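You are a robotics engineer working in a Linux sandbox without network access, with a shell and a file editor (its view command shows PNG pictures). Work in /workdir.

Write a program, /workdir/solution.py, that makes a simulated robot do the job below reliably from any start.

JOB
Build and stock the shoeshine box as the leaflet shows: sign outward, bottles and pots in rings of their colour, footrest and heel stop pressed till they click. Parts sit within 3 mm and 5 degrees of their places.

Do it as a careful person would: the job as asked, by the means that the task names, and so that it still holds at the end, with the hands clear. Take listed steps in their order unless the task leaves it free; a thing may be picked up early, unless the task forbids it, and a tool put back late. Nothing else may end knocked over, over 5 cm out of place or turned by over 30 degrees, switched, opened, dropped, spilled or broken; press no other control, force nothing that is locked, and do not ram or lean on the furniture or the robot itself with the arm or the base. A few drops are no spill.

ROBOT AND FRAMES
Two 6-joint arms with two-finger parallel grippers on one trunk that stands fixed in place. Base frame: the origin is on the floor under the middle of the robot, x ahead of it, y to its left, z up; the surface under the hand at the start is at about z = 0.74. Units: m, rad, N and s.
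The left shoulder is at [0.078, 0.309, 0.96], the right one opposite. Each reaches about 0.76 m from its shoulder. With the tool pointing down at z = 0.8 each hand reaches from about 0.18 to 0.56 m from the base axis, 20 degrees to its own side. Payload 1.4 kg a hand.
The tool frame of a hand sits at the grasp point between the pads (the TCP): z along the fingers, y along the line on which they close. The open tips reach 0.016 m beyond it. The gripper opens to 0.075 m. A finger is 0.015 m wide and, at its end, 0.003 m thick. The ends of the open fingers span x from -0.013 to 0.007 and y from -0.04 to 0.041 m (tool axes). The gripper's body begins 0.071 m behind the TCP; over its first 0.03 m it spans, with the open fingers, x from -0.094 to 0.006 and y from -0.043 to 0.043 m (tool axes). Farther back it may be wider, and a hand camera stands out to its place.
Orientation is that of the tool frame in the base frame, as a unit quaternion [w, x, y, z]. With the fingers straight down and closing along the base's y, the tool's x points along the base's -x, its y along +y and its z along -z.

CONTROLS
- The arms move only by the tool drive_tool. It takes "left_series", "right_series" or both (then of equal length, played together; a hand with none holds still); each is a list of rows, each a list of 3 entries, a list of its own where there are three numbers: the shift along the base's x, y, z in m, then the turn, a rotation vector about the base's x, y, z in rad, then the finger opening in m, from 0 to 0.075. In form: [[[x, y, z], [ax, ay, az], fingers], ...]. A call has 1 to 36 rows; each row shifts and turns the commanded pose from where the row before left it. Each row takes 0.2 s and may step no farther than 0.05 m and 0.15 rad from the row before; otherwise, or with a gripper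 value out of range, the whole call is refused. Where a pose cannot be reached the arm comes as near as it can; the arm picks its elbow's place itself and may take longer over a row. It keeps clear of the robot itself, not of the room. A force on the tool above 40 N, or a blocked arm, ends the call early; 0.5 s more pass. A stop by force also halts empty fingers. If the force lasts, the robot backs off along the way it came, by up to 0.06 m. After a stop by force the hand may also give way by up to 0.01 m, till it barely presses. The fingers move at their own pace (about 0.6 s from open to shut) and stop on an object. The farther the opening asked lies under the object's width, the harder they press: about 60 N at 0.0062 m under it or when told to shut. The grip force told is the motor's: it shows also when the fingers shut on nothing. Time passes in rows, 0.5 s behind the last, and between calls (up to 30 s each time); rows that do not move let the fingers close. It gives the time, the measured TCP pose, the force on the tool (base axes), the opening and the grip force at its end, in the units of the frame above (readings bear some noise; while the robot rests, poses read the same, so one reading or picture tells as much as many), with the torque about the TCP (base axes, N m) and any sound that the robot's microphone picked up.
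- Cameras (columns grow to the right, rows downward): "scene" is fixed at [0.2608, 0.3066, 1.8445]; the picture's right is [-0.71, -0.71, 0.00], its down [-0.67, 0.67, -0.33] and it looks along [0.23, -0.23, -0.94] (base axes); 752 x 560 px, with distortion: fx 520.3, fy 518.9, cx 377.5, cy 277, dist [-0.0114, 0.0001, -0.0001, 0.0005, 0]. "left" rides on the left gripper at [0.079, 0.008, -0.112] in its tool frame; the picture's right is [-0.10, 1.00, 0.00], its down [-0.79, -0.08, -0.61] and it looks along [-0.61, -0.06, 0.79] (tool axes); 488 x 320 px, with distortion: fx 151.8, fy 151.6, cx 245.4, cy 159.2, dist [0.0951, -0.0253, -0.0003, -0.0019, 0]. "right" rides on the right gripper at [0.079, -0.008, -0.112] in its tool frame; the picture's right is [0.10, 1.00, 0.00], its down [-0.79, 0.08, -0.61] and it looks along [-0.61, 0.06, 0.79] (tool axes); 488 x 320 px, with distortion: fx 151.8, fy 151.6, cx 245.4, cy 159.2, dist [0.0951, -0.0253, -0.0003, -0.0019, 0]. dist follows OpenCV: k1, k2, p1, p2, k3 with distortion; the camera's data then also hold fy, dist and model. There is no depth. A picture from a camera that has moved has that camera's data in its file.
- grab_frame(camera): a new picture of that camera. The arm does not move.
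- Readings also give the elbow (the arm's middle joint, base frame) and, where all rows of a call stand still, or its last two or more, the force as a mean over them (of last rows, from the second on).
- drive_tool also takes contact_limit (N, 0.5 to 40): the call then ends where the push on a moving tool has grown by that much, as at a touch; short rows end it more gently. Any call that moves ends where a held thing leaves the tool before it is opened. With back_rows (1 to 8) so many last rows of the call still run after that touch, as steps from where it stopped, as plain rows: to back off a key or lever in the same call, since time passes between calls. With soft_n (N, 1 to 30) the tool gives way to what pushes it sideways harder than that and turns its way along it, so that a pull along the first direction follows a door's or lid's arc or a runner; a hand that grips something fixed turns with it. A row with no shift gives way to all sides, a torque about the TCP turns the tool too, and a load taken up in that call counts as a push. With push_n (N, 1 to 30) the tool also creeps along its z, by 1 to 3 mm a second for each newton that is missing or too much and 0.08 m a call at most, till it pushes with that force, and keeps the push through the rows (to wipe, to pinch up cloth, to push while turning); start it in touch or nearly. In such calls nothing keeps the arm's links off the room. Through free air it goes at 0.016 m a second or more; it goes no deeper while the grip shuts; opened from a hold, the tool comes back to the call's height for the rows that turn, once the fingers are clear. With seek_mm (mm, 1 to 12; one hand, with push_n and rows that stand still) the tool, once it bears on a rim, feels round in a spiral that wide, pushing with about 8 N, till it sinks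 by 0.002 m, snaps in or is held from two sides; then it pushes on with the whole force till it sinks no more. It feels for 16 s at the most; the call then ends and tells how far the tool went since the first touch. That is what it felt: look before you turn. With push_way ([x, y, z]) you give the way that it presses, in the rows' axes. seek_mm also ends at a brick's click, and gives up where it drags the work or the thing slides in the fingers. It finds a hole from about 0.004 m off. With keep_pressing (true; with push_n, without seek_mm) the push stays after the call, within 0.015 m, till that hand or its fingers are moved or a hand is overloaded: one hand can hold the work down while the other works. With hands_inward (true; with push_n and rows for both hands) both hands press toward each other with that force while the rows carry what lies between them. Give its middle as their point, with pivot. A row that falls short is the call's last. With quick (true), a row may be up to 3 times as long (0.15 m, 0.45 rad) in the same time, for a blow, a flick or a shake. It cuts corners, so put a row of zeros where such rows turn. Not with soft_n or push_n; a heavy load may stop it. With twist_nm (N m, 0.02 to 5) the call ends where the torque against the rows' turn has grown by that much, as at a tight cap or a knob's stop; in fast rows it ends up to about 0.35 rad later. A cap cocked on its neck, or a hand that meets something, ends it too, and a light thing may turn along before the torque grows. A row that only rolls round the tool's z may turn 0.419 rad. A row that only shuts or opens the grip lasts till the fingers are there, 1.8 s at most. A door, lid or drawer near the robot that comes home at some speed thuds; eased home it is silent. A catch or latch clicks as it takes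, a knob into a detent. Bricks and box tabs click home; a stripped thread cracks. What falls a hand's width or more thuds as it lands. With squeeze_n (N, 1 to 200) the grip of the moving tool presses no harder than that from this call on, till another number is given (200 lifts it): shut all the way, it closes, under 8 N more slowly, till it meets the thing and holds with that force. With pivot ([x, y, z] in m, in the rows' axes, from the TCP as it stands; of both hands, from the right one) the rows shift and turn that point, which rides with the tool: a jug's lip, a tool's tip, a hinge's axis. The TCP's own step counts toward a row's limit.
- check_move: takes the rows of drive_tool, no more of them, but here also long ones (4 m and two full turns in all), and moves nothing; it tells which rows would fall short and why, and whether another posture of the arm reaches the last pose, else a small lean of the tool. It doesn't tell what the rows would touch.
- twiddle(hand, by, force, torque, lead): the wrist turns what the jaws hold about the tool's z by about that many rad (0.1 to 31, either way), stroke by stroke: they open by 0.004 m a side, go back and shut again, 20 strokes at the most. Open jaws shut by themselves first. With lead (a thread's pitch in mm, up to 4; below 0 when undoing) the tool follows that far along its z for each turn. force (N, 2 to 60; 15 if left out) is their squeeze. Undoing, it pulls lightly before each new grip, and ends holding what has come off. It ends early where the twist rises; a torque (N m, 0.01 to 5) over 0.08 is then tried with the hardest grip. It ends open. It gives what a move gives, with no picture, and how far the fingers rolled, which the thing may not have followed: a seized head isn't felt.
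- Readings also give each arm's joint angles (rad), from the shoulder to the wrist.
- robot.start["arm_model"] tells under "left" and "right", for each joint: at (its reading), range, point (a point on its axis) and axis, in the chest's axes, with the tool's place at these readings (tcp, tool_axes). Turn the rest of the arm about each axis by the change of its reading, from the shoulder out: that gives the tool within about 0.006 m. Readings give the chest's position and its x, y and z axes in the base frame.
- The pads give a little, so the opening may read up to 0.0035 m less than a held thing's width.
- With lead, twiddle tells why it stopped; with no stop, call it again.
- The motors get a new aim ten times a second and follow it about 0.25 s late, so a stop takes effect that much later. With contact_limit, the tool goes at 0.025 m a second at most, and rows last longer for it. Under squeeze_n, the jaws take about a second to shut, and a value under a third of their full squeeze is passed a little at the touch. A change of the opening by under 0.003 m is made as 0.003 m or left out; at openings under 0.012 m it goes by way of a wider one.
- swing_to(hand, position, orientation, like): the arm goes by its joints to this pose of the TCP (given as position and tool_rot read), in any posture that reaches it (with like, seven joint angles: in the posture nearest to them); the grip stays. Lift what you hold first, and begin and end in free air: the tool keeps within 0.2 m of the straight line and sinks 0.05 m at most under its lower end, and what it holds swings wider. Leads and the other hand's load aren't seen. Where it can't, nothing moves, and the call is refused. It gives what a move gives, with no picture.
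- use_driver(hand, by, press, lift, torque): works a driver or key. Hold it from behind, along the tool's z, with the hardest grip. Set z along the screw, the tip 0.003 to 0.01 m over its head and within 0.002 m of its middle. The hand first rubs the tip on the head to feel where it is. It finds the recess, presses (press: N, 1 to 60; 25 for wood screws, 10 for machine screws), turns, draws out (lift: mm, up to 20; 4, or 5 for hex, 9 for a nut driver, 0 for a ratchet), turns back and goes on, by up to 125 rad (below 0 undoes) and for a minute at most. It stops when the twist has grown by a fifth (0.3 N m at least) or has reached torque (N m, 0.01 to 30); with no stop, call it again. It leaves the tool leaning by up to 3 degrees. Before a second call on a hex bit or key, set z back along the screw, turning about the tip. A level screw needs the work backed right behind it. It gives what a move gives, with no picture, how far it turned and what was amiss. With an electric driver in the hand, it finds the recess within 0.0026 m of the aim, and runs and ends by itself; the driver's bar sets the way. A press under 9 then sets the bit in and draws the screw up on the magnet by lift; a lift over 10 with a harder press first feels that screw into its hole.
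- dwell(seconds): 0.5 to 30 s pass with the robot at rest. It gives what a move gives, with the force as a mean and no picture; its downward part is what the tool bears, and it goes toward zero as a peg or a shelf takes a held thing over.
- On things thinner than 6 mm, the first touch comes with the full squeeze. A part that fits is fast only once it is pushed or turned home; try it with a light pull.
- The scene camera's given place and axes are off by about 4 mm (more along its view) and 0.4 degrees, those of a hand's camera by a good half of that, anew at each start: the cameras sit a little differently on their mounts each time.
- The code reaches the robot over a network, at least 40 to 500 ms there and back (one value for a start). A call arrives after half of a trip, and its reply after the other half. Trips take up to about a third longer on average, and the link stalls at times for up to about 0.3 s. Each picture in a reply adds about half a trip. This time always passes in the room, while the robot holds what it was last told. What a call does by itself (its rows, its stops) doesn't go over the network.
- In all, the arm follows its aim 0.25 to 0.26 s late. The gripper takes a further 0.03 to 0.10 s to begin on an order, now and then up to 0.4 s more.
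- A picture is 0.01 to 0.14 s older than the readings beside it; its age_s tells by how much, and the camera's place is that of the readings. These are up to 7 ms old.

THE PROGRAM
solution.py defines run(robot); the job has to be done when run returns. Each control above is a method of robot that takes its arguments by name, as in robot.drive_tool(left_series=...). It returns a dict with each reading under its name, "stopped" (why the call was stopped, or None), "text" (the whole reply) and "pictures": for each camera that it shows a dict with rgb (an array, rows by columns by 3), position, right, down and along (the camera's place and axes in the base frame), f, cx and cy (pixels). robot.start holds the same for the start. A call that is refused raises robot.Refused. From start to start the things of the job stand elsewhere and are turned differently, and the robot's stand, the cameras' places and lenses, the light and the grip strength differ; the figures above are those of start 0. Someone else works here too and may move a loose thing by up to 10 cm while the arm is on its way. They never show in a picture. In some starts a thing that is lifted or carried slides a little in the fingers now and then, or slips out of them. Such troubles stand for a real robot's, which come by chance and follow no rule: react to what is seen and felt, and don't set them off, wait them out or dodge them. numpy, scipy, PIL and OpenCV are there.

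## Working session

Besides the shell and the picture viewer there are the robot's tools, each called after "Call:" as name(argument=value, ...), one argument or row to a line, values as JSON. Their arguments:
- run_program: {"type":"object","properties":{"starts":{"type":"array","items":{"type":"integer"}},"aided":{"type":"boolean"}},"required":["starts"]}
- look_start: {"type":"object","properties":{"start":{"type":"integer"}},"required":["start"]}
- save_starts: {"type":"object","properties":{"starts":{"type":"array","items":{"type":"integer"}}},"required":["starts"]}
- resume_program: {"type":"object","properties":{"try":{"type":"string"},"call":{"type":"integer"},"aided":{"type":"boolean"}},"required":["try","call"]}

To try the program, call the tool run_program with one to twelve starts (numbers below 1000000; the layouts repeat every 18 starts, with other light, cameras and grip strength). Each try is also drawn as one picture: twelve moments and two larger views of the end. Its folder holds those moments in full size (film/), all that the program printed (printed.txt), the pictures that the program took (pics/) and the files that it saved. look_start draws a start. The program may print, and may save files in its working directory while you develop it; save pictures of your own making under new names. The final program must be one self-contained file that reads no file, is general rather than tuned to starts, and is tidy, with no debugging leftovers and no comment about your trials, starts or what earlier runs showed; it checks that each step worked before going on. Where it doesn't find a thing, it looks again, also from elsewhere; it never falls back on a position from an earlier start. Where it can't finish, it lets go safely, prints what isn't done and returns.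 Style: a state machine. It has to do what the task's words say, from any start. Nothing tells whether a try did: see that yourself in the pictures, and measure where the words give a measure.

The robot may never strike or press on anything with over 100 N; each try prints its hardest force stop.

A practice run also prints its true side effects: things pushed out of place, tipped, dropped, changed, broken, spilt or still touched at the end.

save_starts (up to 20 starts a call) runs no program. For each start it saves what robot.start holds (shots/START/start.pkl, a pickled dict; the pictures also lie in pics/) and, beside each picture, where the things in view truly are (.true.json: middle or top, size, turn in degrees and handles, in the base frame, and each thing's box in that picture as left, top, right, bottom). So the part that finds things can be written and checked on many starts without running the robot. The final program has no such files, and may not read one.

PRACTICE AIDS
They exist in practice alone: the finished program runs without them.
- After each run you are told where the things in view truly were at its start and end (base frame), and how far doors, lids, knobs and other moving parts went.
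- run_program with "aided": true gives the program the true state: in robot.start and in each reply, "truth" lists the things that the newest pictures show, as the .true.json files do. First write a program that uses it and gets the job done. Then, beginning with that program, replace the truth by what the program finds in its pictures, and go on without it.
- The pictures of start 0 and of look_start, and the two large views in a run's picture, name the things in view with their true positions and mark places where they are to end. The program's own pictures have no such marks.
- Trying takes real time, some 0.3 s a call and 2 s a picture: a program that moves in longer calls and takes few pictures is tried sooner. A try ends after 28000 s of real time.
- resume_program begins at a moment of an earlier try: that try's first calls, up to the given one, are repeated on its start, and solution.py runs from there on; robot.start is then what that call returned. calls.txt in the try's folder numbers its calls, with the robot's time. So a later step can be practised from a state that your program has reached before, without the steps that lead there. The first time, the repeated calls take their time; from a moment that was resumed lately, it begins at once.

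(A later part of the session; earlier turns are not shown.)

```bash
cd /workdir; sed -n 1900,2290p solution.py
```

```text
                if not things[name].known]


# ---------------------------------------------------------------------------- planning

CELL = 2 * MM
MAP_CORNER, MAP_SIZE = np.array([-0.2, -0.9], np.float32), (660, 950)
MARGINS = np.array([0, 2, 4, 8, 14, 24]) * MM
TIGHTNESS = np.array([np.inf, 12.0, 5.0, 2.0, 0.7, 0.2, 0.0])
PICK_PLAY, PLACE_PLAY = 20 * MM, 8 * MM
HOVER = 12 * MM
FRAME_SHIFT = 42 * MM
HOP_COST = 9.0
# Ways to take a part, as (degrees by which the fingers tilt it as they close, play, cost).
TAKES = [(lean, play, cost + abs(lean) ** 3 / 40)
         for play, cost, leans in ((PICK_PLAY, 0, (4, 7, 10, 13, 15)), (10 * MM, 3, (7, 13)))
         for lean in (0, *leans, *np.negative(leans))]


class Relief:
    """The heights of all obstacles over the table, widened by each of the margins."""

    def __init__(self, world, *but, extra=()):
        heights = np.full(MAP_SIZE, 2.0, np.float32)
        (_, right), (far, left) = self._cells(world.table + [(0, 0), (0, 0.05)])
        heights[:far, right:left] = TABLE_Z
        for solids, place in [(TRUNK, np.eye(4)), *world.bodies(*but), *extra]:
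            for solid in solids:
                self._stamp(heights, solid, place)
        self.levels = [heights]
        for step in np.diff(MARGINS):
            disc = cv2.getStructuringElement(cv2.MORPH_ELLIPSE, (2 * round(step / CELL) + 1,) * 2)
            self.levels.append(cv2.dilate(self.levels[-1], disc))

    @staticmethod
    def _cells(points):
        cells = ((points[..., :2] - MAP_CORNER) / CELL + 0.5).astype(np.int32)
        return np.clip(cells, 0, np.array(MAP_SIZE, np.int32) - 1)

    def _stamp(self, heights, solid, place):
        corners = apply(place, solid.corners)
        cells = self._cells(corners)
        mask = np.zeros(np.ptp(cells, axis=0) + 1, np.uint8)
        cv2.fillConvexPoly(mask, cv2.convexHull((cells - cells.min(axis=0))[:, ::-1].copy()), 1)
        cells = np.argwhere(mask) + cells.min(axis=0)
        planes = solid.planes @ inverse(place)
        planes = planes[planes[:, 2] > 0.3]
        tops = -((cells * CELL + MAP_CORNER) @ planes[:, :2].T + planes[:, 3]) / planes[:, 2]
        np.maximum.at(heights, tuple(cells.T), tops.min(axis=1, initial=corners[:, 2].max()))

    def depth(self, points, level=-1):
        """How far the points lie under the tops of the widened obstacles."""
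        cells = self._cells(points)
        return self.levels[level][cells[..., 0], cells[..., 1]] - points[..., 2]

    def tightness(self, clouds):
        """For each cloud of points a cost that grows as it comes closer to an obstacle."""
        kept = np.full(len(clouds), len(MARGINS))
        owners, chosen = np.nonzero(self.depth(clouds) > -0.5 * MM)
        points = clouds[owners, chosen]
        for level in reversed(range(len(MARGINS))):
            hit = self.depth(points, level) > -0.5 * MM
            owners, points = owners[hit], points[hit]
            kept[owners] = level
        return TIGHTNESS[kept]


@dataclasses.dataclass
class Spot:
    """A place for a part, and how far the part has to slide straight up to leave it."""

    pose: np.ndarray
    depth: float = 0.0


@dataclasses.dataclass(eq=False)
class Hop:
    """One arm takes a thing by a grasp and brings it to a spot."""

    thing: Thing
    arm: Arm
    tool: np.ndarray
    lean: float
    width: float
    opening: float
    spot: Spot
    final: bool
    cost: float
    choice: tuple

    @property
    def grip(self):
        return self.thing.tipped(self.lean) @ self.tool


def strain(arm, tools, depth, least_leeway=0.04):
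    """A cost for tool poses that lean, or near which the arm is hard to steer."""
    angles = arm.solve(np.array([tools, shifted(tools, (depth + HOVER) * EZ)]))
    leeway = arm.leeway(angles)
    cramp = np.exp(-np.maximum(leeway, 0) / 0.08)
    cost = (3 * cramp + 12 * bool(depth) * cramp ** 2 + 0.3 * angles[..., 4] ** 2
            + 20 * np.minimum(angles[..., 2] + 0.7, 0) ** 2 + 0.15 * angles[..., 5] ** 2
            + 2 * (1 + tools[..., 2, 2]))
    fit = (leeway > least_leeway) & (tools[..., 2, 2] < -0.1) & (abs(tools[..., 2, 1]) < 0.26)
    return np.where(fit, cost, np.inf).max(axis=0)


def stances(arm, kind, grasps, spot, relief, play, **limits):
    """The costs of holding a part at a spot, for each of its symmetries and each grasp."""
    tools = spot.pose @ kind.symmetries[:, None] @ grasps["tool"]
    cost = strain(arm, tools, spot.depth, **limits)
    for width in np.unique(grasps["width"]):
        chosen = np.isfinite(cost) & (grasps["width"] == width)
        if chosen.any():
            angles = arm.solve(tools[chosen])
            cost[chosen] += (relief.tightness(arm.points(angles, width + play))
                             + np.where(arm.self_clearance(angles) < 0.085, np.inf, 0))
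    return cost


def holding(arm, spot, relief):
    """The cost of bringing a part to a spot as it is held, and the best symmetry for it."""
    kind, grasp = arm.held.kind, np.array([(inverse(arm.held.local), arm.gap, 0, 0)], GRASP)
    just_over = Spot(shifted(spot.pose, (3 if spot.depth else 9) * MM * EZ), spot.depth)
    costs = stances(arm, kind, grasp, just_over, relief, PLACE_PLAY / 2, least_leeway=-0.02)
    return costs.min(), kind.symmetries[costs.argmin()]


def widest_opening(arm, relief):
    """How far the fingers can open where they are."""
    openings = np.minimum(arm.gap + np.linspace(PICK_PLAY, PLACE_PLAY, 4) + MM, FULL_OPENING)
    return next((opening for opening in openings
                 if relief.tightness(arm.points(arm.posture[None], opening)) < 3), openings[-1])


def better_place(world, frame, steps):
    """A place near by where the frame is much easier to build on, or None."""
    def trouble(place, step):
        part = world.things[step.name]
        tools = place @ step.seat @ part.kind.symmetries[:, None] @ part.kind.grasps["tool"]
        arms = sorted(world.arms, key=lambda arm: norm(arm.stand.pose[:3, 3] - part.middle))
        near, far = (strain(arm, tools, step.depth * MM, 0.2).min() for arm in arms)
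        return min(near, far + HOP_COST, 3 * HOP_COST)

    def cost(place):
        return (sum(trouble(place, step) for step in steps)
                + norm(twist_between(frame.pose, place).reshape(2, 3)) @ (HOP_COST / 0.06, 5))

    steps = [step for step in steps if world.things[step.name].kind.folds < ROUND]
    relief = Relief(world, *world.family(frame))
    places = [nudged(frame.home, np.r_[shift, yaw * DEG * EZ])
              for shift in compass(12) * FRAME_SHIFT for yaw in range(-20, 21, 10)]
    best = min((place for place in places
                if relief.depth(apply(place, frame.shape.skin), 4).max() < 2 * MM),
               key=cost, default=frame.pose)
    return Spot(best) if cost(best) < cost(frame.pose) else None


def free_spots(world, kind, relief):
    """Places spread over the table where a part can be set down for a new grasp."""
    centres = grid(np.arange(0.24, 0.67, 0.02), np.arange(-0.42, 0.6, 0.02), [TABLE_Z])
    for rest in kind.rests:
        rest = shifted(rest, -apply(rest, kind.shape.middle)[0] * (1, 1, 0))
        footprint = apply(rest, kind.shape.skin) * (1, 1, 0)
        yaws, count = (1, 30) if kind.folds == ROUND and rest[2, 2] > 0.99 else (12, 18)
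        for yaw in np.arange(yaws) * 30 * DEG:
            points = centres[:, None] + apply(turned(EZ, yaw), footprint)
            free = centres[((relief.depth(points) < MM) & world.over_table(points, 0.03)).all(1)]
            apart = 1 - norm(free - (0.4, 0, TABLE_Z))
            for _ in range(min(len(free), count)):
                centre = free[np.argmax(apart)]
                apart = np.minimum(apart, norm(free - centre))
                yield Spot(pose(centre) @ turned(EZ, yaw) @ rest)


def grasp_costs(world, kind, spot, relief, play):
    """The costs by arm, symmetry and grasp."""
    return kind.grasps["cost"] / 2 + np.array(
        [stances(arm, kind, kind.grasps, spot, relief, play) for arm in world.arms])


def taking_costs(world, thing, relief):
    return np.array([grasp_costs(world, thing.kind, Spot(thing.tipped(lean)), relief, play)
                     + np.where(abs(lean) > thing.kind.grasps["lean"], np.inf, cost)
                     for lean, play, cost in TAKES])


def gets_hemmed_in(world, thing, coming):
    """Whether a thing will be much harder to take once these bodies are there."""
    now, later = (taking_costs(world, thing, Relief(world, thing, extra=extra)).min()
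                  for extra in ((), coming))
    return later > now + HOP_COST


def plan_hop(world, thing, goal, shunned=0, coming=()):
    """The first hop of the best way to a spot, or None.  Coming bodies have to be there first."""
    kind, relief = thing.kind, Relief(world, thing, extra=coming)
    takes = taking_costs(world, thing, Relief(world, thing))
    taking = takes.min(axis=(0, 2)) + shunned
    spots, onward = [goal], np.zeros(1)
    leaving = grasp_costs(world, kind, goal, relief, PLACE_PLAY).min(axis=1)[None]
    if coming or (taking + leaving).min() > HOP_COST + taking.min() + leaving.min():
        spots += free_spots(world, kind, relief)
        leaving = np.array([*leaving, *(grasp_costs(world, kind, spot, relief, PICK_PLAY).min(1)
                                        for spot in spots[1:])])
        between = np.array([(each + leaving).min(axis=(1, 2)) for each in leaving]) + HOP_COST
        onward = np.r_[0, between[1:, 0]]
        for _ in range(2):
            onward = np.minimum(onward, (between + onward).min(axis=1))
        onward[0] = np.inf if coming else 0
    total = taking + leaving + onward[:, None, None]
    spot, arm, grasp = np.unravel_index(np.argmin(total), total.shape)
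    if not np.isfinite(total.min()):
        return None
    take, symmetry = divmod(np.argmin(takes[:, arm, :, grasp]), kind.folds)
    (lean, play, _), (tool, width, *_) = TAKES[take], kind.grasps[grasp]
    return Hop(thing, world.arms[arm], kind.symmetries[symmetry] @ tool, lean, width,
               min(width + play, FULL_OPENING), spots[spot], spot == 0, total.min(), (arm, grasp))


# ------------------------------------------------------------------------------ moving

TRAVEL_SPEED, RISING_SPEED, SINKING_SPEED = 0.2, 0.09, 0.06
HEADROOM = 16 * MM
# Room to keep on the way, the most first, as (level of the relief, swing of the load in the pads).
BERTHS = [(5, 15 * DEG), (4, 10 * DEG), (3, 5 * DEG), (2, 0.0)]
JUST_APART, WELL_APART = 28 * MM, 60 * MM
TUCKED_UP = np.array([0, -0.3, -0.2, -1.1, 0, 0])
# Postures as (swing toward the other arm in degrees, reach, pitch in degrees).
PARKED = {"left": (-35, 0.22, 5), "right": (0, 0.22, 5)}
LOOKOUTS = {"right": [(55, 0.39, 8), (30, 0.25, 0), (15, 0.46, 15), (0, 0.39, 6)],
            "left": [(-10, 0.27, 0), (-10, 0.43, 10), (30, 0.46, 15), (38, 0.33, 0)]}


def high_posture(arm, swing, reach, pitch):
    swing = -arm.sign * swing * DEG
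    place = arm.stand.local[:3, 3] + (reach * np.cos(swing), reach * np.sin(swing), 0.02)
    return arm.limited(arm.solve(hand_pose(place, swing, pitch * DEG)))


def paced(arm, postures, speed):
    """The way through these postures, resampled to one posture for each row."""
    steps = np.maximum(norm(np.diff(arm.tool(postures)[:, :3, 3], axis=0)) / (ROW_TIME * speed),
                       norm(np.diff(postures, axis=0)) / 0.14)
    way = np.r_[0, np.cumsum(steps)]
    rows = np.linspace(0, way[-1], int(np.ceil(way[-1] - 1e-3)) + 1)[1:]
    return np.transpose([np.interp(rows, way, angles) for angles in postures.T])


class Pilot:
    """Takes the arms from posture to posture, clear of the things and of each other."""

    def __init__(self, world):
        self.world = world

    def other(self, arm):
        return self.world.arms[arm is self.world.arms[0]]

    @staticmethod
    def _cloud(arm, postures, swing=0.0):
        """Points that cover the arm and its load, each as low as a swing may bring it."""
        points = arm.points(postures, arm.gap)
        if arm.held:
            tools, load = arm.tool(postures), apply(arm.held.local, arm.held.shape.skin)
            dips = swing * abs(np.cross(EY, load) @ tools[..., 2, :3, None])
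            points = np.concatenate([points, apply(tools, load) - dips * EZ], -2)
        return points

    def apart(self, arm, postures, bay=None):
        """For each posture, how far it stays from the other arm, as that is or in a bay."""
        other = self.other(arm)
        tree = KDTree(self._cloud(other, other.posture if bay is None else bay).reshape(-1, 3)[::2])
        cloud = self._cloud(arm, postures)[:, ::1 + len(postures) // 100]
        return np.minimum(tree.query(cloud, distance_upper_bound=WELL_APART)[0].min(1), WELL_APART)

    def _lifts(self, arm, line, relief, level, swing):
        """How far each posture has to be raised to pass over the obstacles, or None."""
        lifts = np.zeros(len(line))
        for _ in range(5):
            raised = arm.raised(line, lifts)
            lacking = relief.depth(self._cloud(arm, raised, swing), level).max(axis=1) + HEADROOM
            if lacking.max() < 3 * MM:
                return lifts if arm.self_clearance(raised[1:-1]).min() > 0.075 else None
            lifts = maximum_filter1d(np.clip(lifts + np.maximum(lacking, 0), 0, 0.3), 3)
            lifts = np.minimum(np.maximum.accumulate(lifts),
                               np.maximum.accumulate(lifts[::-1])[::-1])
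        return None

    def _routes(self, arm, goal, relief):
        """Yields the rows of ways straight up, across and straight down to a posture."""
        start = arm.limited(arm.posture)
        middle = (start + goal) / 2
        vias = (middle, np.r_[start[0], goal[1:]], np.r_[goal[0], start[1:]],
                np.r_[high_posture(arm, 15, 0.33, 10)[:5], middle[5]])
        for berth, via in itertools.product(BERTHS, vias):
            line = paced(arm, np.array([start, via, goal]), TRAVEL_SPEED / 2)
            line = np.vstack([start, start, line, goal])
            lifts = self._lifts(arm, line, relief, *berth)
            if lifts is not None:
                up, down = (arm.raised(np.tile(end, (12, 1)), np.linspace(0, lift, 12))
                            for end, lift in ((start, lifts[0]), (goal, lifts[-1])))
                yield np.vstack([start, paced(arm, up, RISING_SPEED),
                                 paced(arm, arm.raised(line, lifts), TRAVEL_SPEED),
                                 paced(arm, down[::-1], SINKING_SPEED)])

    def _route(self, arm, goal, relief, choices):
        """Of the first few ways, the one farthest from the other arm; after a balk, the next."""
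        paths = itertools.islice(self._routes(arm, goal, relief), 4 if arm.balks else choices)
        paths = sorted(paths, key=lambda path: ((WELL_APART - self.apart(arm, path)) ** 8).sum())
        return paths[arm.balks % len(paths)] if paths else None

    def make_room(self, arm, postures):
        other = self.other(arm)
        bays = (other.posture, high_posture(other, *PARKED[other.side]))
        self._withdraw(other, next((bay for bay in bays
                                    if self.apart(arm, postures, bay).min() > JUST_APART),
                                   TUCKED_UP))

    def travel(self, arm, goal, insist=True):
        path = self._route(arm, goal, Relief(self.world, arm.held), 1 if insist else 4)
        if path is None:
            raise Mishap(f"there is no free way for the {arm.side} arm")
        if insist:
            self.make_room(arm, path)
        arm.follow(path)
        arm.balks = 0

    def _withdraw(self, arm, bay):
        if norm(bay - arm.posture) > 0.1:
            self.travel(arm, bay, insist=False)

    def park(self, arm):
        self._withdraw(arm, high_posture(arm, *PARKED[arm.side]))

    def glide(self, arm, goal, speed=SINKING_SPEED, free=True):
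        """Goes straight to a tool pose nearby."""
        path = arm.limited(arm.line(goal, speed))
        self.make_room(arm, path[-1:])
        arm.follow(path, free)

    @staticmethod
    def rise(arm, height):
        way = arm.raised(np.tile(arm.posture, (8, 1)), np.linspace(0, height, 8))
        arm.follow(paced(arm, way, SINKING_SPEED))

    def let_down(self, arm):
        """Lowers what the arm holds onto whatever lies under it, and opens the fingers."""
        relief = Relief(self.world, arm.held)
        drop = min(relief.depth(self._cloud(arm, arm.posture), 0).max(), 0)
        self.glide(arm, shifted(arm.pose, drop * EZ), free=False)
        arm.set_fingers(widest_opening(arm, relief), rows=3)

    def look_around(self, arm, shift=0):
        """Yields views of the table from high up, swung by shift degrees."""
        for swing, reach, pitch in LOOKOUTS[arm.side]:
            self.travel(arm, high_posture(arm, swing + shift, reach, pitch))
            yield self.world.look(arm)
        self.park(arm)
        yield self.world.look(arm)

    def _vantages(self, arm, target, worth, relief):
        """Free postures whose camera points at the target, the most promising first."""
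        aims = grid(np.arange(-180, 180, 15), np.arange(-10, 61, 10), (-35, 0, 35), (4, 18),
                    (0.15, 0.19, 0.24, 0.3, 0.38))
        yaw, pitch, aside, ahead = aims[:, :4].T * DEG
        tools = np.tile(np.eye(4), (len(aims), 1, 1))
        tools[:, :3, :3] = rot(np.outer(yaw, EZ)) @ rot(np.outer(-pitch, EY)) @ FINGERS_DOWN[:3, :3]
        rays = unit(np.c_[-np.tan(ahead), np.tan(aside), np.ones(len(aims))]) * aims[:, 4:]
        tools[:, :3, 3] = target - apply(tools, (arm.camera.local[:3, 3] + rays)[:, None])[:, 0]
        postures = arm.solve(tools)
        eyes = (tools @ arm.camera.local)[:, :3, 3]
        value = (worth(eyes) * (arm.leeway(postures) > 0.08) * (arm.self_clearance(postures) > 0.09)
                 / (1 + 0.06 * norm(postures - arm.posture) + 0.1 * abs(aside)))
        order = np.argsort(-value)[:np.count_nonzero(value > 0)]
        other = self.other(arm)
        bay = other.raised(np.tile(other.posture, (5, 1)), np.arange(-40, 121, 40) * MM)
        for first in range(0, len(order), 400):
            best = order[first:first + 400]
            depth = relief.depth(arm.points(postures[best], arm.gap)).max(axis=1)
            apart = self.apart(arm, postures[best], bay)
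            value[best] *= np.sqrt(apart / WELL_APART)
            best = best[(depth < -HEADROOM) & (apart > JUST_APART)]
            yield from zip(value[best], eyes[best], postures[best])

    def watch(self, arms, thing, points, worth):
        """Brings one of the arms to where its camera sees these points of a thing best."""
        relief, points = Relief(self.world), apply(thing.pose, points)
        options = []
        for arm in arms:
            bodies = self.world.bodies() + self.other(arm).bodies()
            vantages = self._vantages(arm, points.mean(axis=0), worth, relief)
```

```bash
cd /workdir; sed -n 2290,2812p solution.py
```

```text
            vantages = self._vantages(arm, points.mean(axis=0), worth, relief)
            for value, eye, posture in itertools.islice(vantages, 80):
                seen = in_sight(eye, points + 4 * MM * unit(eye - points), bodies, 0)
                options.append((value * seen.mean(), arm, posture))
        for value, arm, posture in sorted(options, key=lambda option: -option[0])[:12]:
            path = self._route(arm, posture, relief, 3)
            if value > 0 and path is not None and all(self.apart(arm, path)[2:] > JUST_APART):
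                arm.follow(path)
                return self.world.look(arm)
        return None


# ----------------------------------------------------------------------- state machine

State = enum.Enum("State", "SURVEY ORIENT CHOOSE FIND PREPARE PLAN APPROACH GRASP DRAG CARRY ALIGN "
                           "ENTER BACK_OUT LOWER PRESS SET_ASIDE RELEASE CHECK RECOVER REVIEW "
                           "FINISH END")
FRONT_LABEL = grid(np.linspace(-13, 13, 14), [-84], np.linspace(3, BASE_TOP - 3, 3)) * MM
SEAT_TOLERANCE = np.array([3 * MM, 5 * DEG])
AIM_HEIGHT, ENTERED, PANEL_LEAD, SWAY = 6 * MM, 3 * MM, 9 * MM, 2.6 * MM
WIGGLE = 0.008
CLICK_FORCES = (14, 22, 30, 35, 39)


class Job:
    """The state machine.  Each state is a method that returns the next state."""

    def __init__(self, robot):
        self.world = World(robot)
        self.pilot = Pilot(self.world)
        self.things = self.world.things
        self.frame = self.things["frame"]
        self.placed, self.clicked = {}, set()
        self.tries = collections.Counter()
        self.shunned = {}
        self.step = self.hop = self.thing = self.arm = self.watcher = None
        self.problem = ""

    def run(self):
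        state = State.SURVEY
        while state is not State.END:
            try:
                state = getattr(self, state.name.lower())()
            except (Mishap, self.world.robot.Refused) as mishap:
                self.problem = str(mishap)
                state = State.RECOVER if self._may(60, "recover") else State.END
        undone = ", ".join(step.name for step in self._open_steps())
        print(f"Not done: {undone} ({self.problem})." if undone
              else "The box is built and stocked.")

    def _may(self, most, *what):
        """Counts a try, and tells whether it is within the limit."""
        self.tries[what] += 1
        return self.tries[what] <= most

    def _give_up(self, problem):
        self.problem = problem
        return State.FINISH

    def _open_steps(self):
        return [step for step in STEPS if step not in self.placed]

    def _due_steps(self):
        """The open steps of the leaflet's first unfinished picture."""
        steps = self._open_steps()
        return [step for step in steps if step.number == steps[0].number]

    def _parts_for(self, step):
        parts = [thing for thing in self.things.values()
                 if thing.kind is self.things[step.name].kind and thing not in self.placed.values()]
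        return [part for part in parts if part.known and self._has_entered(step, part)] or parts

    def _seat_of(self, step):
        """Where a part belongs, going by the part that guides it."""
        guide = next((each for each in self.placed if each.name == step.guide), None)
        frame = self.placed[guide].pose @ inverse(guide.seat) if guide else self.frame.pose
        return Spot(frame @ step.seat, step.depth * MM)

    def _misfit(self, step, part):
        """How far a part is off its seat, as a share of what is allowed."""
        twist = twist_between(part.pose, part.nearest(self._seat_of(step).pose))
        if "panel" in part.name:
            # Its ends are out of sight, in the slots that hold it lengthwise.
            twist[:3] = np.cross(twist[:3], part.pose[:3, 0])
        return (norm(twist.reshape(2, 3)) / SEAT_TOLERANCE).max()

    def _has_entered(self, step, part):
        seat, corners = self._seat_of(step), part.shape.corners
        offsets = apply(part.pose, corners) - apply(part.nearest(seat.pose), corners)
        return norm(offsets[:, :2]).max() < 15 * MM and offsets[:, 2].max() < seat.depth - 2 * MM

    def _target(self):
        return self._seat_of(self.step) if self.hop.final else self.hop.spot

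    def _goal(self):
        return self.thing.nearest(self._target().pose)

    def _tool_over(self, height):
        """The tool pose that holds the part this high over its goal."""
        return shifted(self._goal(), height * EZ) @ inverse(self.thing.local)

    def _height(self, points=None):
        """How far the highest of these points of the part still has to go down."""
        points = self.thing.shape.corners if points is None else points
        return (apply(self.thing.pose, points) - apply(self._goal(), points))[:, 2].max()

    def _all_in_sight(self):
        """Looks for lost things in the views at hand, and tells whether none stays lost."""
        return all([self.world.find_again(thing) for thing in self.world.known() if thing.lost])

    def _begin(self, hop):
        self.hop, self.thing, self.arm = hop, hop.thing, hop.arm
        shunned = self.shunned.setdefault(hop.thing, np.zeros((2, len(hop.thing.kind.grasps))))
        shunned[hop.choice] += 1
        return State.APPROACH

    def survey(self):
        """Looks over the table with both hands and finds everything on it."""
        self.world.forget()
        self.pilot.park(self.world.arms[0])
        for arm in reversed(self.world.arms):
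            list(self.pilot.look_around(arm, 6 * self.tries["survey",]))
        self.world.look()
        missing = self.world.find_all()
        if self._may(2, "survey") and (missing or self.world.agreement() < 0.9):
            return State.SURVEY
        return self._give_up("the frame was not found") if "frame" in missing else State.ORIENT

    def orient(self):
        """Looks for the FRONT label on the frame's near side."""
        frame, world = self.frame, self.world
        if frame.pose[:3, 1] @ (frame.middle - world.arms[0].stand.pose[:3, 3]) < 0:
            world.turn_round(frame)
        label, outward = apply(frame.pose, FRONT_LABEL).mean(axis=0), -frame.pose[:3, 1]
        self.pilot.watch(world.arms, frame, FRONT_LABEL,
                         lambda eyes: (eyes - label) @ outward / norm(eyes - label) ** 2.5)
        share = world.evidence(frame, FRONT_LABEL, -EY, "label")[0]
        if share < 0.1:
            world.turn_round(frame)
        return State.CHOOSE

    def choose(self):
        """Goes on with the leaflet, once all that this takes is in sight."""
        if not self._open_steps():
            return State.REVIEW
        if self.arm and self.arm.held:
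            return State.CARRY if self.frame.known else State.SET_ASIDE
        if not self._may(14, "choose", len(self.placed)):
            return State.FINISH
        found = all(part.known for step in self._due_steps() for part in self._parts_for(step))
        return State.PREPARE if found and self.frame.known and self._all_in_sight() else State.FIND

    def find(self):
        """Looks for what is missing, from one place after the other."""
        needed = [self.frame] + [part for step in self._due_steps()
                                 for part in self._parts_for(step)]
        wanted = [thing for thing in self.things.values()
                  if thing.lost or not thing.known and thing in needed]
        arms = sorted(self.world.arms, key=lambda arm: arm is not self.arm)
        views = itertools.chain(map(self.world.look, [*arms, None]), *[
            self.pilot.look_around(arm, 5 * self.tries["search",]) for arm in arms if not arm.held])
        for least in itertools.chain((SURE_FIND for _ in views), [LIKELY_FIND]):
            wanted = [thing for thing in wanted if not self.world.find_again(thing, least)]
            if not wanted:
                return State.CHOOSE
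        self.problem = f"the {wanted[0].name} was not found"
        for thing in wanted:
            self.world.write_off(thing)
        in_vain = any(thing in needed for thing in wanted) and not self._may(2, "search")
        return State.FINISH if in_vain else State.CHOOSE

    def prepare(self):
        """Brings the frame within reach, and clears away parts that the box would hem in."""
        world, frame, steps = self.world, self.frame, self._open_steps()
        spot = better_place(world, frame, steps)
        hop = spot and plan_hop(world, frame, spot, self.shunned.get(frame, 0))
        if hop and hop.final and self._may(4, "drag"):
            return self._begin(dataclasses.replace(hop, final=False))
        for step in steps[len(self._due_steps()):]:
            part = self.things[step.name]
            coming = [(self.things[each.name].shape.solids, self._seat_of(each).pose)
                      for each in steps if each.number < step.number]
            if (part.known and norm(part.middle - frame.middle) < 0.25
                    and gets_hemmed_in(world, part, coming)):
                hop = plan_hop(world, part, self._seat_of(step), self.shunned.get(part, 0), coming)
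                if hop and self._may(3, "clear", part):
                    return self._begin(hop)
        return State.PLAN

    def plan(self):
        """Picks part, arm and grasp, and if need be a place to set the part down on the way."""
        for self.step in self._due_steps():
            hops = [plan_hop(self.world, part, self._seat_of(self.step), self.shunned.get(part, 0))
                    for part in self._parts_for(self.step)]
            if any(hops):
                return self._begin(min(filter(None, hops), key=lambda hop: hop.cost))
        self.problem = f"the {self.step.name} is out of reach"
        for part in self._parts_for(self.step):
            self.world.write_off(part)
        return State.CHOOSE if self._may(2, "reach", self.step) else State.FINISH

    def approach(self):
        """Brings the open hand over the part, looks again, and lowers it round the part."""
        arm, thing, planned = self.arm, self.thing, self.thing.pose
        rise = max(thing.top - self.hop.grip[2, 3], 0) + 40 * MM
        self.pilot.park(self.pilot.other(arm))
        arm.opening = min(arm.opening, self.hop.opening)
        self.pilot.travel(arm, arm.raised(arm.solve(self.hop.grip)[None], [rise])[0])
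        arm.set_fingers(self.hop.opening)
        if not self.world.confirm(arm, thing) or not self._all_in_sight():
            return State.FIND
        if norm(twist_between(planned, thing.pose) * (1, 1, 1, 0.05, 0.05, 0.05)) > 10 * MM:
            return State.CHOOSE
        grip = arm.solve(self.hop.grip)
        way = arm.raised(np.tile(grip, (9, 1)), np.r_[np.linspace(rise - 5 * MM, 10 * MM, 8), 0])
        self.pilot.make_room(arm, way)
        arm.follow(np.vstack([way[0], paced(arm, way[:-1], SINKING_SPEED),
                              paced(arm, way[-2:], SINKING_SPEED / 2)]))
        return State.GRASP

    def grasp(self):
        """Closes the fingers on the part and makes sure that they hold it."""
        arm, thing = self.arm, self.thing
        for enough in np.array([2, 2, 2.5, 12]) * MM:
            self.world.look(arm)
            goal = self.hop.grip
            off = twist_between(arm.pose, goal)
            if thing.lost or norm(off[:3]) > 12 * MM:
                raise Mishap(f"the {thing.name} is not between the fingers")
            if norm(off[:3]) < enough or not arm.adjust(goal, goal[:3, 3], tolerances(1.2, 1.5)):
                break
        arm.set_fingers(0)
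        if not arm.holds(self.hop.width):
            arm.set_fingers(self.hop.opening)
            raise Mishap(f"the fingers missed the {thing.name}")
        self.world.take(arm, thing, self.hop.tool, self.hop.lean)
        arm.clicked, self.watcher = False, None
        return State.DRAG if thing is self.frame else State.CARRY

    def drag(self):
        """Slides the frame over the table, aiming farther by what the soft arm falls short."""
        beyond = np.zeros(6)
        for _ in range(4):
            self.pilot.glide(self.arm, nudged(self._tool_over(0), beyond), 0.025, free=False)
            self.world.look(self.arm)
            lack = twist_between(self.arm.pose, self._tool_over(0)) * (1, 1, 0, 0, 0, 1)
            if norm(tolerances(4, 2) @ lack) < 1:
                break
            beyond = np.clip(beyond + 0.8 * lack, *np.outer((-1, 1), np.repeat((0.025, 0.1), 3)))
        return State.RELEASE

    def carry(self):
        """Carries the part to just over its target, unless it is in its seat already."""
        arm, thing, target = self.arm, self.thing, self._target()
        first = self._may(1, "carry", self.hop)
        if first and self.hop.final and self._has_entered(self.step, thing):
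            if not self.step.clicks:
                self.pilot.glide(arm, self._tool_over(6 * MM), 0.03, free=False)
                self._look_at_work()
            if not self.step.clicks or self.tries["refit", self.step]:
                return State.LOWER
            if self._may(2, "press", self.step):
                return State.PRESS
        cost, symmetry = holding(arm, target, Relief(self.world, thing))
        if cost == np.inf or self.tries["carry", self.hop] > 4:
            return State.SET_ASIDE
        tool = shifted(target.pose, (target.depth + HOVER) * EZ) @ symmetry @ inverse(thing.local)
        self.watcher, thing.hints[1:] = None, [target.pose]
        self.pilot.travel(arm, arm.limited(arm.solve(tool)))
        self._look_at_work()
        return State.ALIGN if self.hop.final else State.LOWER

    def _second_look(self, arms, points):
        """Has a hand look at points of the part from another side than the last view did."""
        target = apply(self.thing.pose, points).mean(axis=0)
        ray = unit(target - self.world.views[-1].pose[:3, 3])
        return self.pilot.watch(arms, self.thing, points, lambda eyes: norm(
            np.cross(unit(target - eyes), ray)) / (norm(target - eyes) + self.thing.shape.radius))

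    def _look_at_work(self):
        if not self.arm.holds(self.hop.width):
            raise Mishap(f"the {self.thing.name} has left the fingers")
        for arm in filter(None, (self.watcher, self.arm)):
            self.world.look(arm)

    def _steer(self, aim, foot, weights, free):
        """Corrects the hand by sight till a point of the part is where the aim puts it."""
        arm = self.arm
        for _ in range(5 if free else 2):
            point = self.thing.pose @ pose(foot)
            off = twist_between(point, aim() @ inverse(arm.pose) @ point)
            if norm(off[:3]) > 30 * MM or arm.leeway(arm.solve(aim())) < -0.05:
                raise Mishap(f"the {self.thing.name} is far off its way")
            if norm(weights @ off) < 1.7 or not arm.adjust(aim(), point[:3, 3], weights, free):
                break
            self._look_at_work()

    def _feet(self):
        """The points of the part that go in one after the other.  A panel goes in end by end."""
        if "panel" not in self.thing.name:
            return [np.zeros(3)]
        eye = (inverse(self.thing.pose) @ self.arm.camera.pose)[:3, 3]
        near = np.sign(eye[0]) * self.thing.shape.corners[:, 0].max() * EX
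        return [near, -near]

    def _over_rim(self, foot):
        """The tool pose from which a nod sets a foot on the rim, each try a little elsewhere."""
        count, lean = self.tries["landing", self.hop], 0.0
        shift = 0.8 * MM * np.sqrt(count) * rot(2.4 * count * EZ)[1]
        shift[2] = self._target().depth - MM
        if foot.any():
            shift[0], lean = -3 * MM * np.sign(foot[0]), PANEL_LEAD / (2 * foot[0])
        landing = self._goal() @ pose(foot + shift) @ turned(EY, lean) @ pose(-foot)
        return self.arm.lifted(landing @ inverse(self.thing.local), AIM_HEIGHT,
                               apply(self.thing.local, foot)[0])

    def _weights(self, shifts, sweep):
        """Tolerances along the part's axes, and for how far a turn may sweep its far end."""
        length = np.ptp(self.thing.shape.corners[:, 0]) / MM
        yaw = 20 if self.thing.kind.folds == ROUND else min(sweep / length / DEG, sweep)
        return tolerances(shifts, (0.9, 0.8, yaw)) @ both(self.thing.pose[:3, :3].T)

    def align(self):
        """Lines the part up with its seat, just over the rim."""
        arm, thing, foot = self.arm, self.thing, self._feet()[0]
        if self.frame.lost:
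            self.pilot.rise(arm, 60 * MM)
            self.pilot.park(arm)
            return State.FIND
        tricky = thing.kind.folds < ROUND or self.step.leans or self.tries["landing", self.hop]
        if tricky and not self.watcher:
            helper, corners = self.pilot.other(arm), thing.shape.corners
            if self._second_look([helper], corners[corners[:, 2] < thing.shape.middle[2]]):
                self.watcher = helper
        weights = (self._weights((0.8, 0.6, 2), 2) if foot.any()
                   else self._weights((0.55, 0.55, 2.5), 1.2))
        self._steer(lambda: self._over_rim(foot), foot,
                    weights @ arm.after_nod(apply(thing.pose, foot)[0]), free=True)
        return State.ENTER

    def _sunk(self, points=None):
        """How far all these points of the part have passed the rim."""
        return self._target().depth - self._height(points)

    def _is_in(self):
        return self._sunk() > min(ENTERED, self._target().depth / 2)

    def _feel_in(self, foot):
        """Feels an end of a panel into its slot.  The second end follows as the panel levels."""
        arm, thing, point = self.arm, self.thing, apply(self.thing.local, foot)[0]
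        sway = SWAY
        if self._sunk(-foot) > ENTERED:
            sway *= min(1 + self.tries["landing", self.hop] / 4, 2)
            back = -1.5 * MM * unit(foot)
            goal = self._goal() @ pose(back + (self._target().depth - 9 * MM) * EZ)
            early = thing.pose @ pose((inverse(thing.pose) @ goal)[0, 3] * EX)
            way = [place @ inverse(thing.local) for place in (early, goal)]
        else:
            way = [arm.lifted(arm.pose, self._sunk(foot) + rise, point) for rise in (MM, -7 * MM)]
        swayed = thing.pose @ pose(-foot) @ turned(EZ, sway / (2 * foot[0])) @ pose(foot)
        arm.feel_way(*way, [arm.step(swayed @ inverse(thing.local), apply(thing.pose, foot)[0],
                                     self._weights((1, 0.4, 0.7), 8))])
        self.world.jolt(arm)
        self._look_at_work()
        return self._sunk(foot) > ENTERED

    def enter(self):
        """Lets the part down a little way into its seat."""
        feet = self._feet()
        if len(feet) == 1:
            self.arm.nod(self._sunk() - 9 * MM, self.thing.local[:3, 3])
            self._look_at_work()
        else:
            for foot in feet:
                if not (self._feel_in(foot) or self._feel_in(foot)):
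                    break
        return State.LOWER if self._is_in() else State.BACK_OUT

    def back_out(self):
        """Lifts a part off the rim on which it has landed."""
        if not self._may(8, "landing", self.hop):
            self.problem = f"the {self.thing.name} would not go in"
            return State.SET_ASIDE
        rise = AIM_HEIGHT + 1.4 * max(0, *map(self._sunk, self._feet()))
        self.pilot.glide(self.arm, shifted(self.arm.pose, rise * EZ), 0.03, free=False)
        self.world.jolt(self.arm)
        self._look_at_work()
        return State.ALIGN

    def lower(self):
        """Slides the part down by a stage, having set it straight."""
        arm, origin, point = self.arm, np.zeros(3), self.thing.local[:3, 3]
        height, stall = self._height(origin), ("stall", self.hop, self.tries["carry", self.hop])
        last = height < 8 * MM
        play = 3 if not self.hop.final else 0.65 if last else 1.3
        self._steer(lambda: arm.lifted(self._tool_over(height * (not last)), height * last, point),
                    1.5 * self.thing.shape.middle, self._weights((play, play, 3), 3), free=False)
        if last:
            arm.nod(-max(self._height(), 0) - (3 + 4 * self.tries[stall]) * MM, point)
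        elif self.tries[stall] % 2:
            arm.feel_way(arm.pose, self._tool_over(height - 8 * MM), WIGGLE * WRIST)
        else:
            stage = np.clip(2 * self._sunk(), 12 * MM, 40 * MM)
            self.pilot.glide(arm, self._tool_over(max(height - stage, 3 * MM)), 0.04, free=False)
        if self.hop.final and self._is_in():
            seat = self._target()
            self.world.slide(arm, self.frame, apply(seat.pose, seat.depth * EZ)[0])
        self._look_at_work()
        if self.hop.final and not self._is_in():
            return State.BACK_OUT
        if not last and height - self._height(origin) > 2.5 * MM:
            return State.LOWER
        if last and self.hop.final and self.step.clicks:
            return State.PRESS
        down, nearly_down = np.array((2, 6) if self.hop.final else (3.5, 15)) * MM
        if self._height() < down:
            return State.RELEASE
        if not self._may(3 if self.hop.final else 2, *stall):
            self.problem = f"the {self.thing.name} jams"
            return State.RELEASE if self._height(origin) < nearly_down else State.CARRY
        self.world.jolt(arm)
        self._look_at_work()
        return State.LOWER

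    def press(self):
        """Presses harder and harder till the part clicks."""
        arm, point = self.arm, self.thing.middle
        self.pilot.park(self.pilot.other(arm))
        for force in CLICK_FORCES:
            if not arm.clicked and force < arm.strength(point):
                arm.press(force, point)
        return State.RELEASE

    def set_aside(self):
        """Picks a free place for a part that cannot go on as it is held."""
        relief = Relief(self.world, self.thing)
        options = [(holding(self.arm, spot, relief)[0], spot)
                   for spot in free_spots(self.world, self.thing.kind, relief)]
        cost, spot = min(options, key=lambda option: option[0], default=(np.inf, None))
        if not self._may(8, "set aside", self.thing):
            return self._give_up(f"there is no place to set the {self.thing.name} down")
        if cost == np.inf:
            self.pilot.let_down(self.arm)
            self.world.lose(self.arm)
            return State.CHOOSE
        self.hop = dataclasses.replace(self.hop, spot=spot, final=False)
        return State.CARRY

    def release(self):
        """Lets go and draws the hand straight up."""
        arm, thing, goal = self.arm, self.thing, self._goal()
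        if self.hop.final and arm.clicked:
            self.clicked.add(self.step)
        arm.set_fingers(widest_opening(arm, Relief(self.world, thing)), rows=3)
        self.world.leave(arm, self.frame if self.hop.final else self.world.ground)
        if not self.hop.final:
            self.world.pin(thing, goal, tolerances((100, 100, 0.1), (0.05, 0.05, 100)))
        self.pilot.rise(arm, max(thing.top - arm.pose[2, 3], 0) + 35 * MM)
        if self.watcher:
            self.world.look(self.watcher)
        self.world.confirm(arm, thing)
        return State.CHECK if self.hop.final else State.CHOOSE

    def check(self):
        """Sees whether the part sits where it belongs."""
        step, thing = self.step, self.thing
        limit = 0.8 + 0.15 * self.tries["refit", step]
        fit = self.world.views[-1].fits[thing]
        if not (fit and fit.sure) or self._misfit(step, thing) > limit:
            self._second_look(self.world.arms, thing.shape.skin)
        misfit = np.inf if thing.lost else self._misfit(step, thing)
        if misfit > 1.1 or misfit > limit and plan_hop(self.world, thing, self._seat_of(step)):
            self.tries["refit", step] += 1
            self.problem = f"the {thing.name} does not sit right"
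        elif step.clicks and step not in self.clicked:
            self.problem = f"the {thing.name} has not clicked"
        else:
            self.world.pin(thing, self._goal(), tolerances((1, 1, 0.4), 1))
            self.placed[step], thing.seated = thing, True
        return State.CHOOSE

    def recover(self):
        """Takes stock after something unforeseen."""
        arm = self.arm
        self.world.wait(1.5)
        if arm and arm.held:
            if arm.clicked or arm.opening > 0 or arm.held is self.frame:
                return State.RELEASE
            arm.set_fingers(0)
            if arm.holds(self.hop.width):
                return State.CARRY
            self.world.lose(arm)
        return State.CHOOSE if self.frame.known else State.SURVEY

    def review(self):
        """Looks the finished box over with both hands, and reopens steps whose part is gone."""
        if not self._may(2, "review"):
            return State.FINISH
        deck, views = self.things["deck"], []
        for arm in self.world.arms:
            self.pilot.park(self.pilot.other(arm))
            views.append(self.pilot.watch([arm], deck, deck.shape.skin, lambda eyes: (
                eyes - deck.middle)[:, 2] / (0.2 + norm(eyes - deck.middle)) ** 2))
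        for step, part in list(self.placed.items()):
            fits = [fit for view in views if view and (fit := view.fits[part]) and fit.shown > 0.5]
            if fits and not any(fit.good or fit.fill > 0.15 for fit in fits):
                self.problem = f"the {part.name} has come out of place"
                self.world.write_off(self.placed.pop(step))
        return State.CHOOSE if self._open_steps() else State.FINISH

    def finish(self):
        """Lets down what is still held, and takes both hands clear."""
        for arm in self.world.arms:
            if arm.held:
                self.pilot.let_down(arm)
                self.world.leave(arm, self.world.ground)
        for arm in sorted(self.world.arms, key=lambda arm: -arm.pose[2, 3]):
            self.pilot.park(arm)
        return State.END


def run(robot):
    Job(robot).run()
```

```bash
cd /workdir; python - <<'E'
import ast,re,collections
src=open('solution.py').read()
t=ast.parse(src)
words=collections.Counter(re.findall(r'[A-Za-z_]\w*',src))
names=set()
for n in ast.walk(t):
    if isinstance(n,(ast.FunctionDef,ast.ClassDef)): names.add(n.name)
    if isinstance(n,ast.Name) and isinstance(n.ctx,ast.Store): names.add(n.id)
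    if isinstance(n,ast.Attribute) and isinstance(n.ctx,ast.Store): names.add(n.attr)
    if isinstance(n,ast.arg): names.add(n.arg)
print([n for n in names if words[n]<2])
# unused locals
for f in ast.walk(t):
    if isinstance(f,ast.FunctionDef):
        st={n.id for n in ast.walk(f) if isinstance(n,ast.Name) and isinstance(n.ctx,ast.Store)}|{a.arg for a in f.args.args}
        ld={n.id for n in ast.walk(f) if isinstance(n,ast.Name) and isinstance(n.ctx,ast.Load)}
        u=st-ld-{'_','self'}
        if u: print(f.name,u)
print([w for w in ('truth','open(','trace','cheat','pickle','DEV') if w in src])
E
grep -n "trace" solution.py | head; md5sum solution.py
```

```text
['finish', 'check', 'set_aside', 'orient', 'approach', 'plan', 'prepare', 'back_out', 'align', 'release']
jacobian {'point'}
['trace']
759:        unsure = np.sqrt(np.trace(doubt[:3, :3]))
1267:            cost = norm(error - part @ step) ** 2 + 0.5 * np.trace(part @ jitter @ part.T)
1684:        second_order = np.trace(self.belief.doubt(camera.against(self.ground))[3:, 3:])
1724:        if not fit.sure and (gains[0] > 16 or np.trace(doubt[:3, :3]) > (2 * pixel) ** 2):
1828:        unsure = max(np.trace(self.belief.doubt(view.viewpoint.jacobian(place[:3, 3])[:3]))
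d8bbb662da6028c409186d73fd9145f8  solution.py
```

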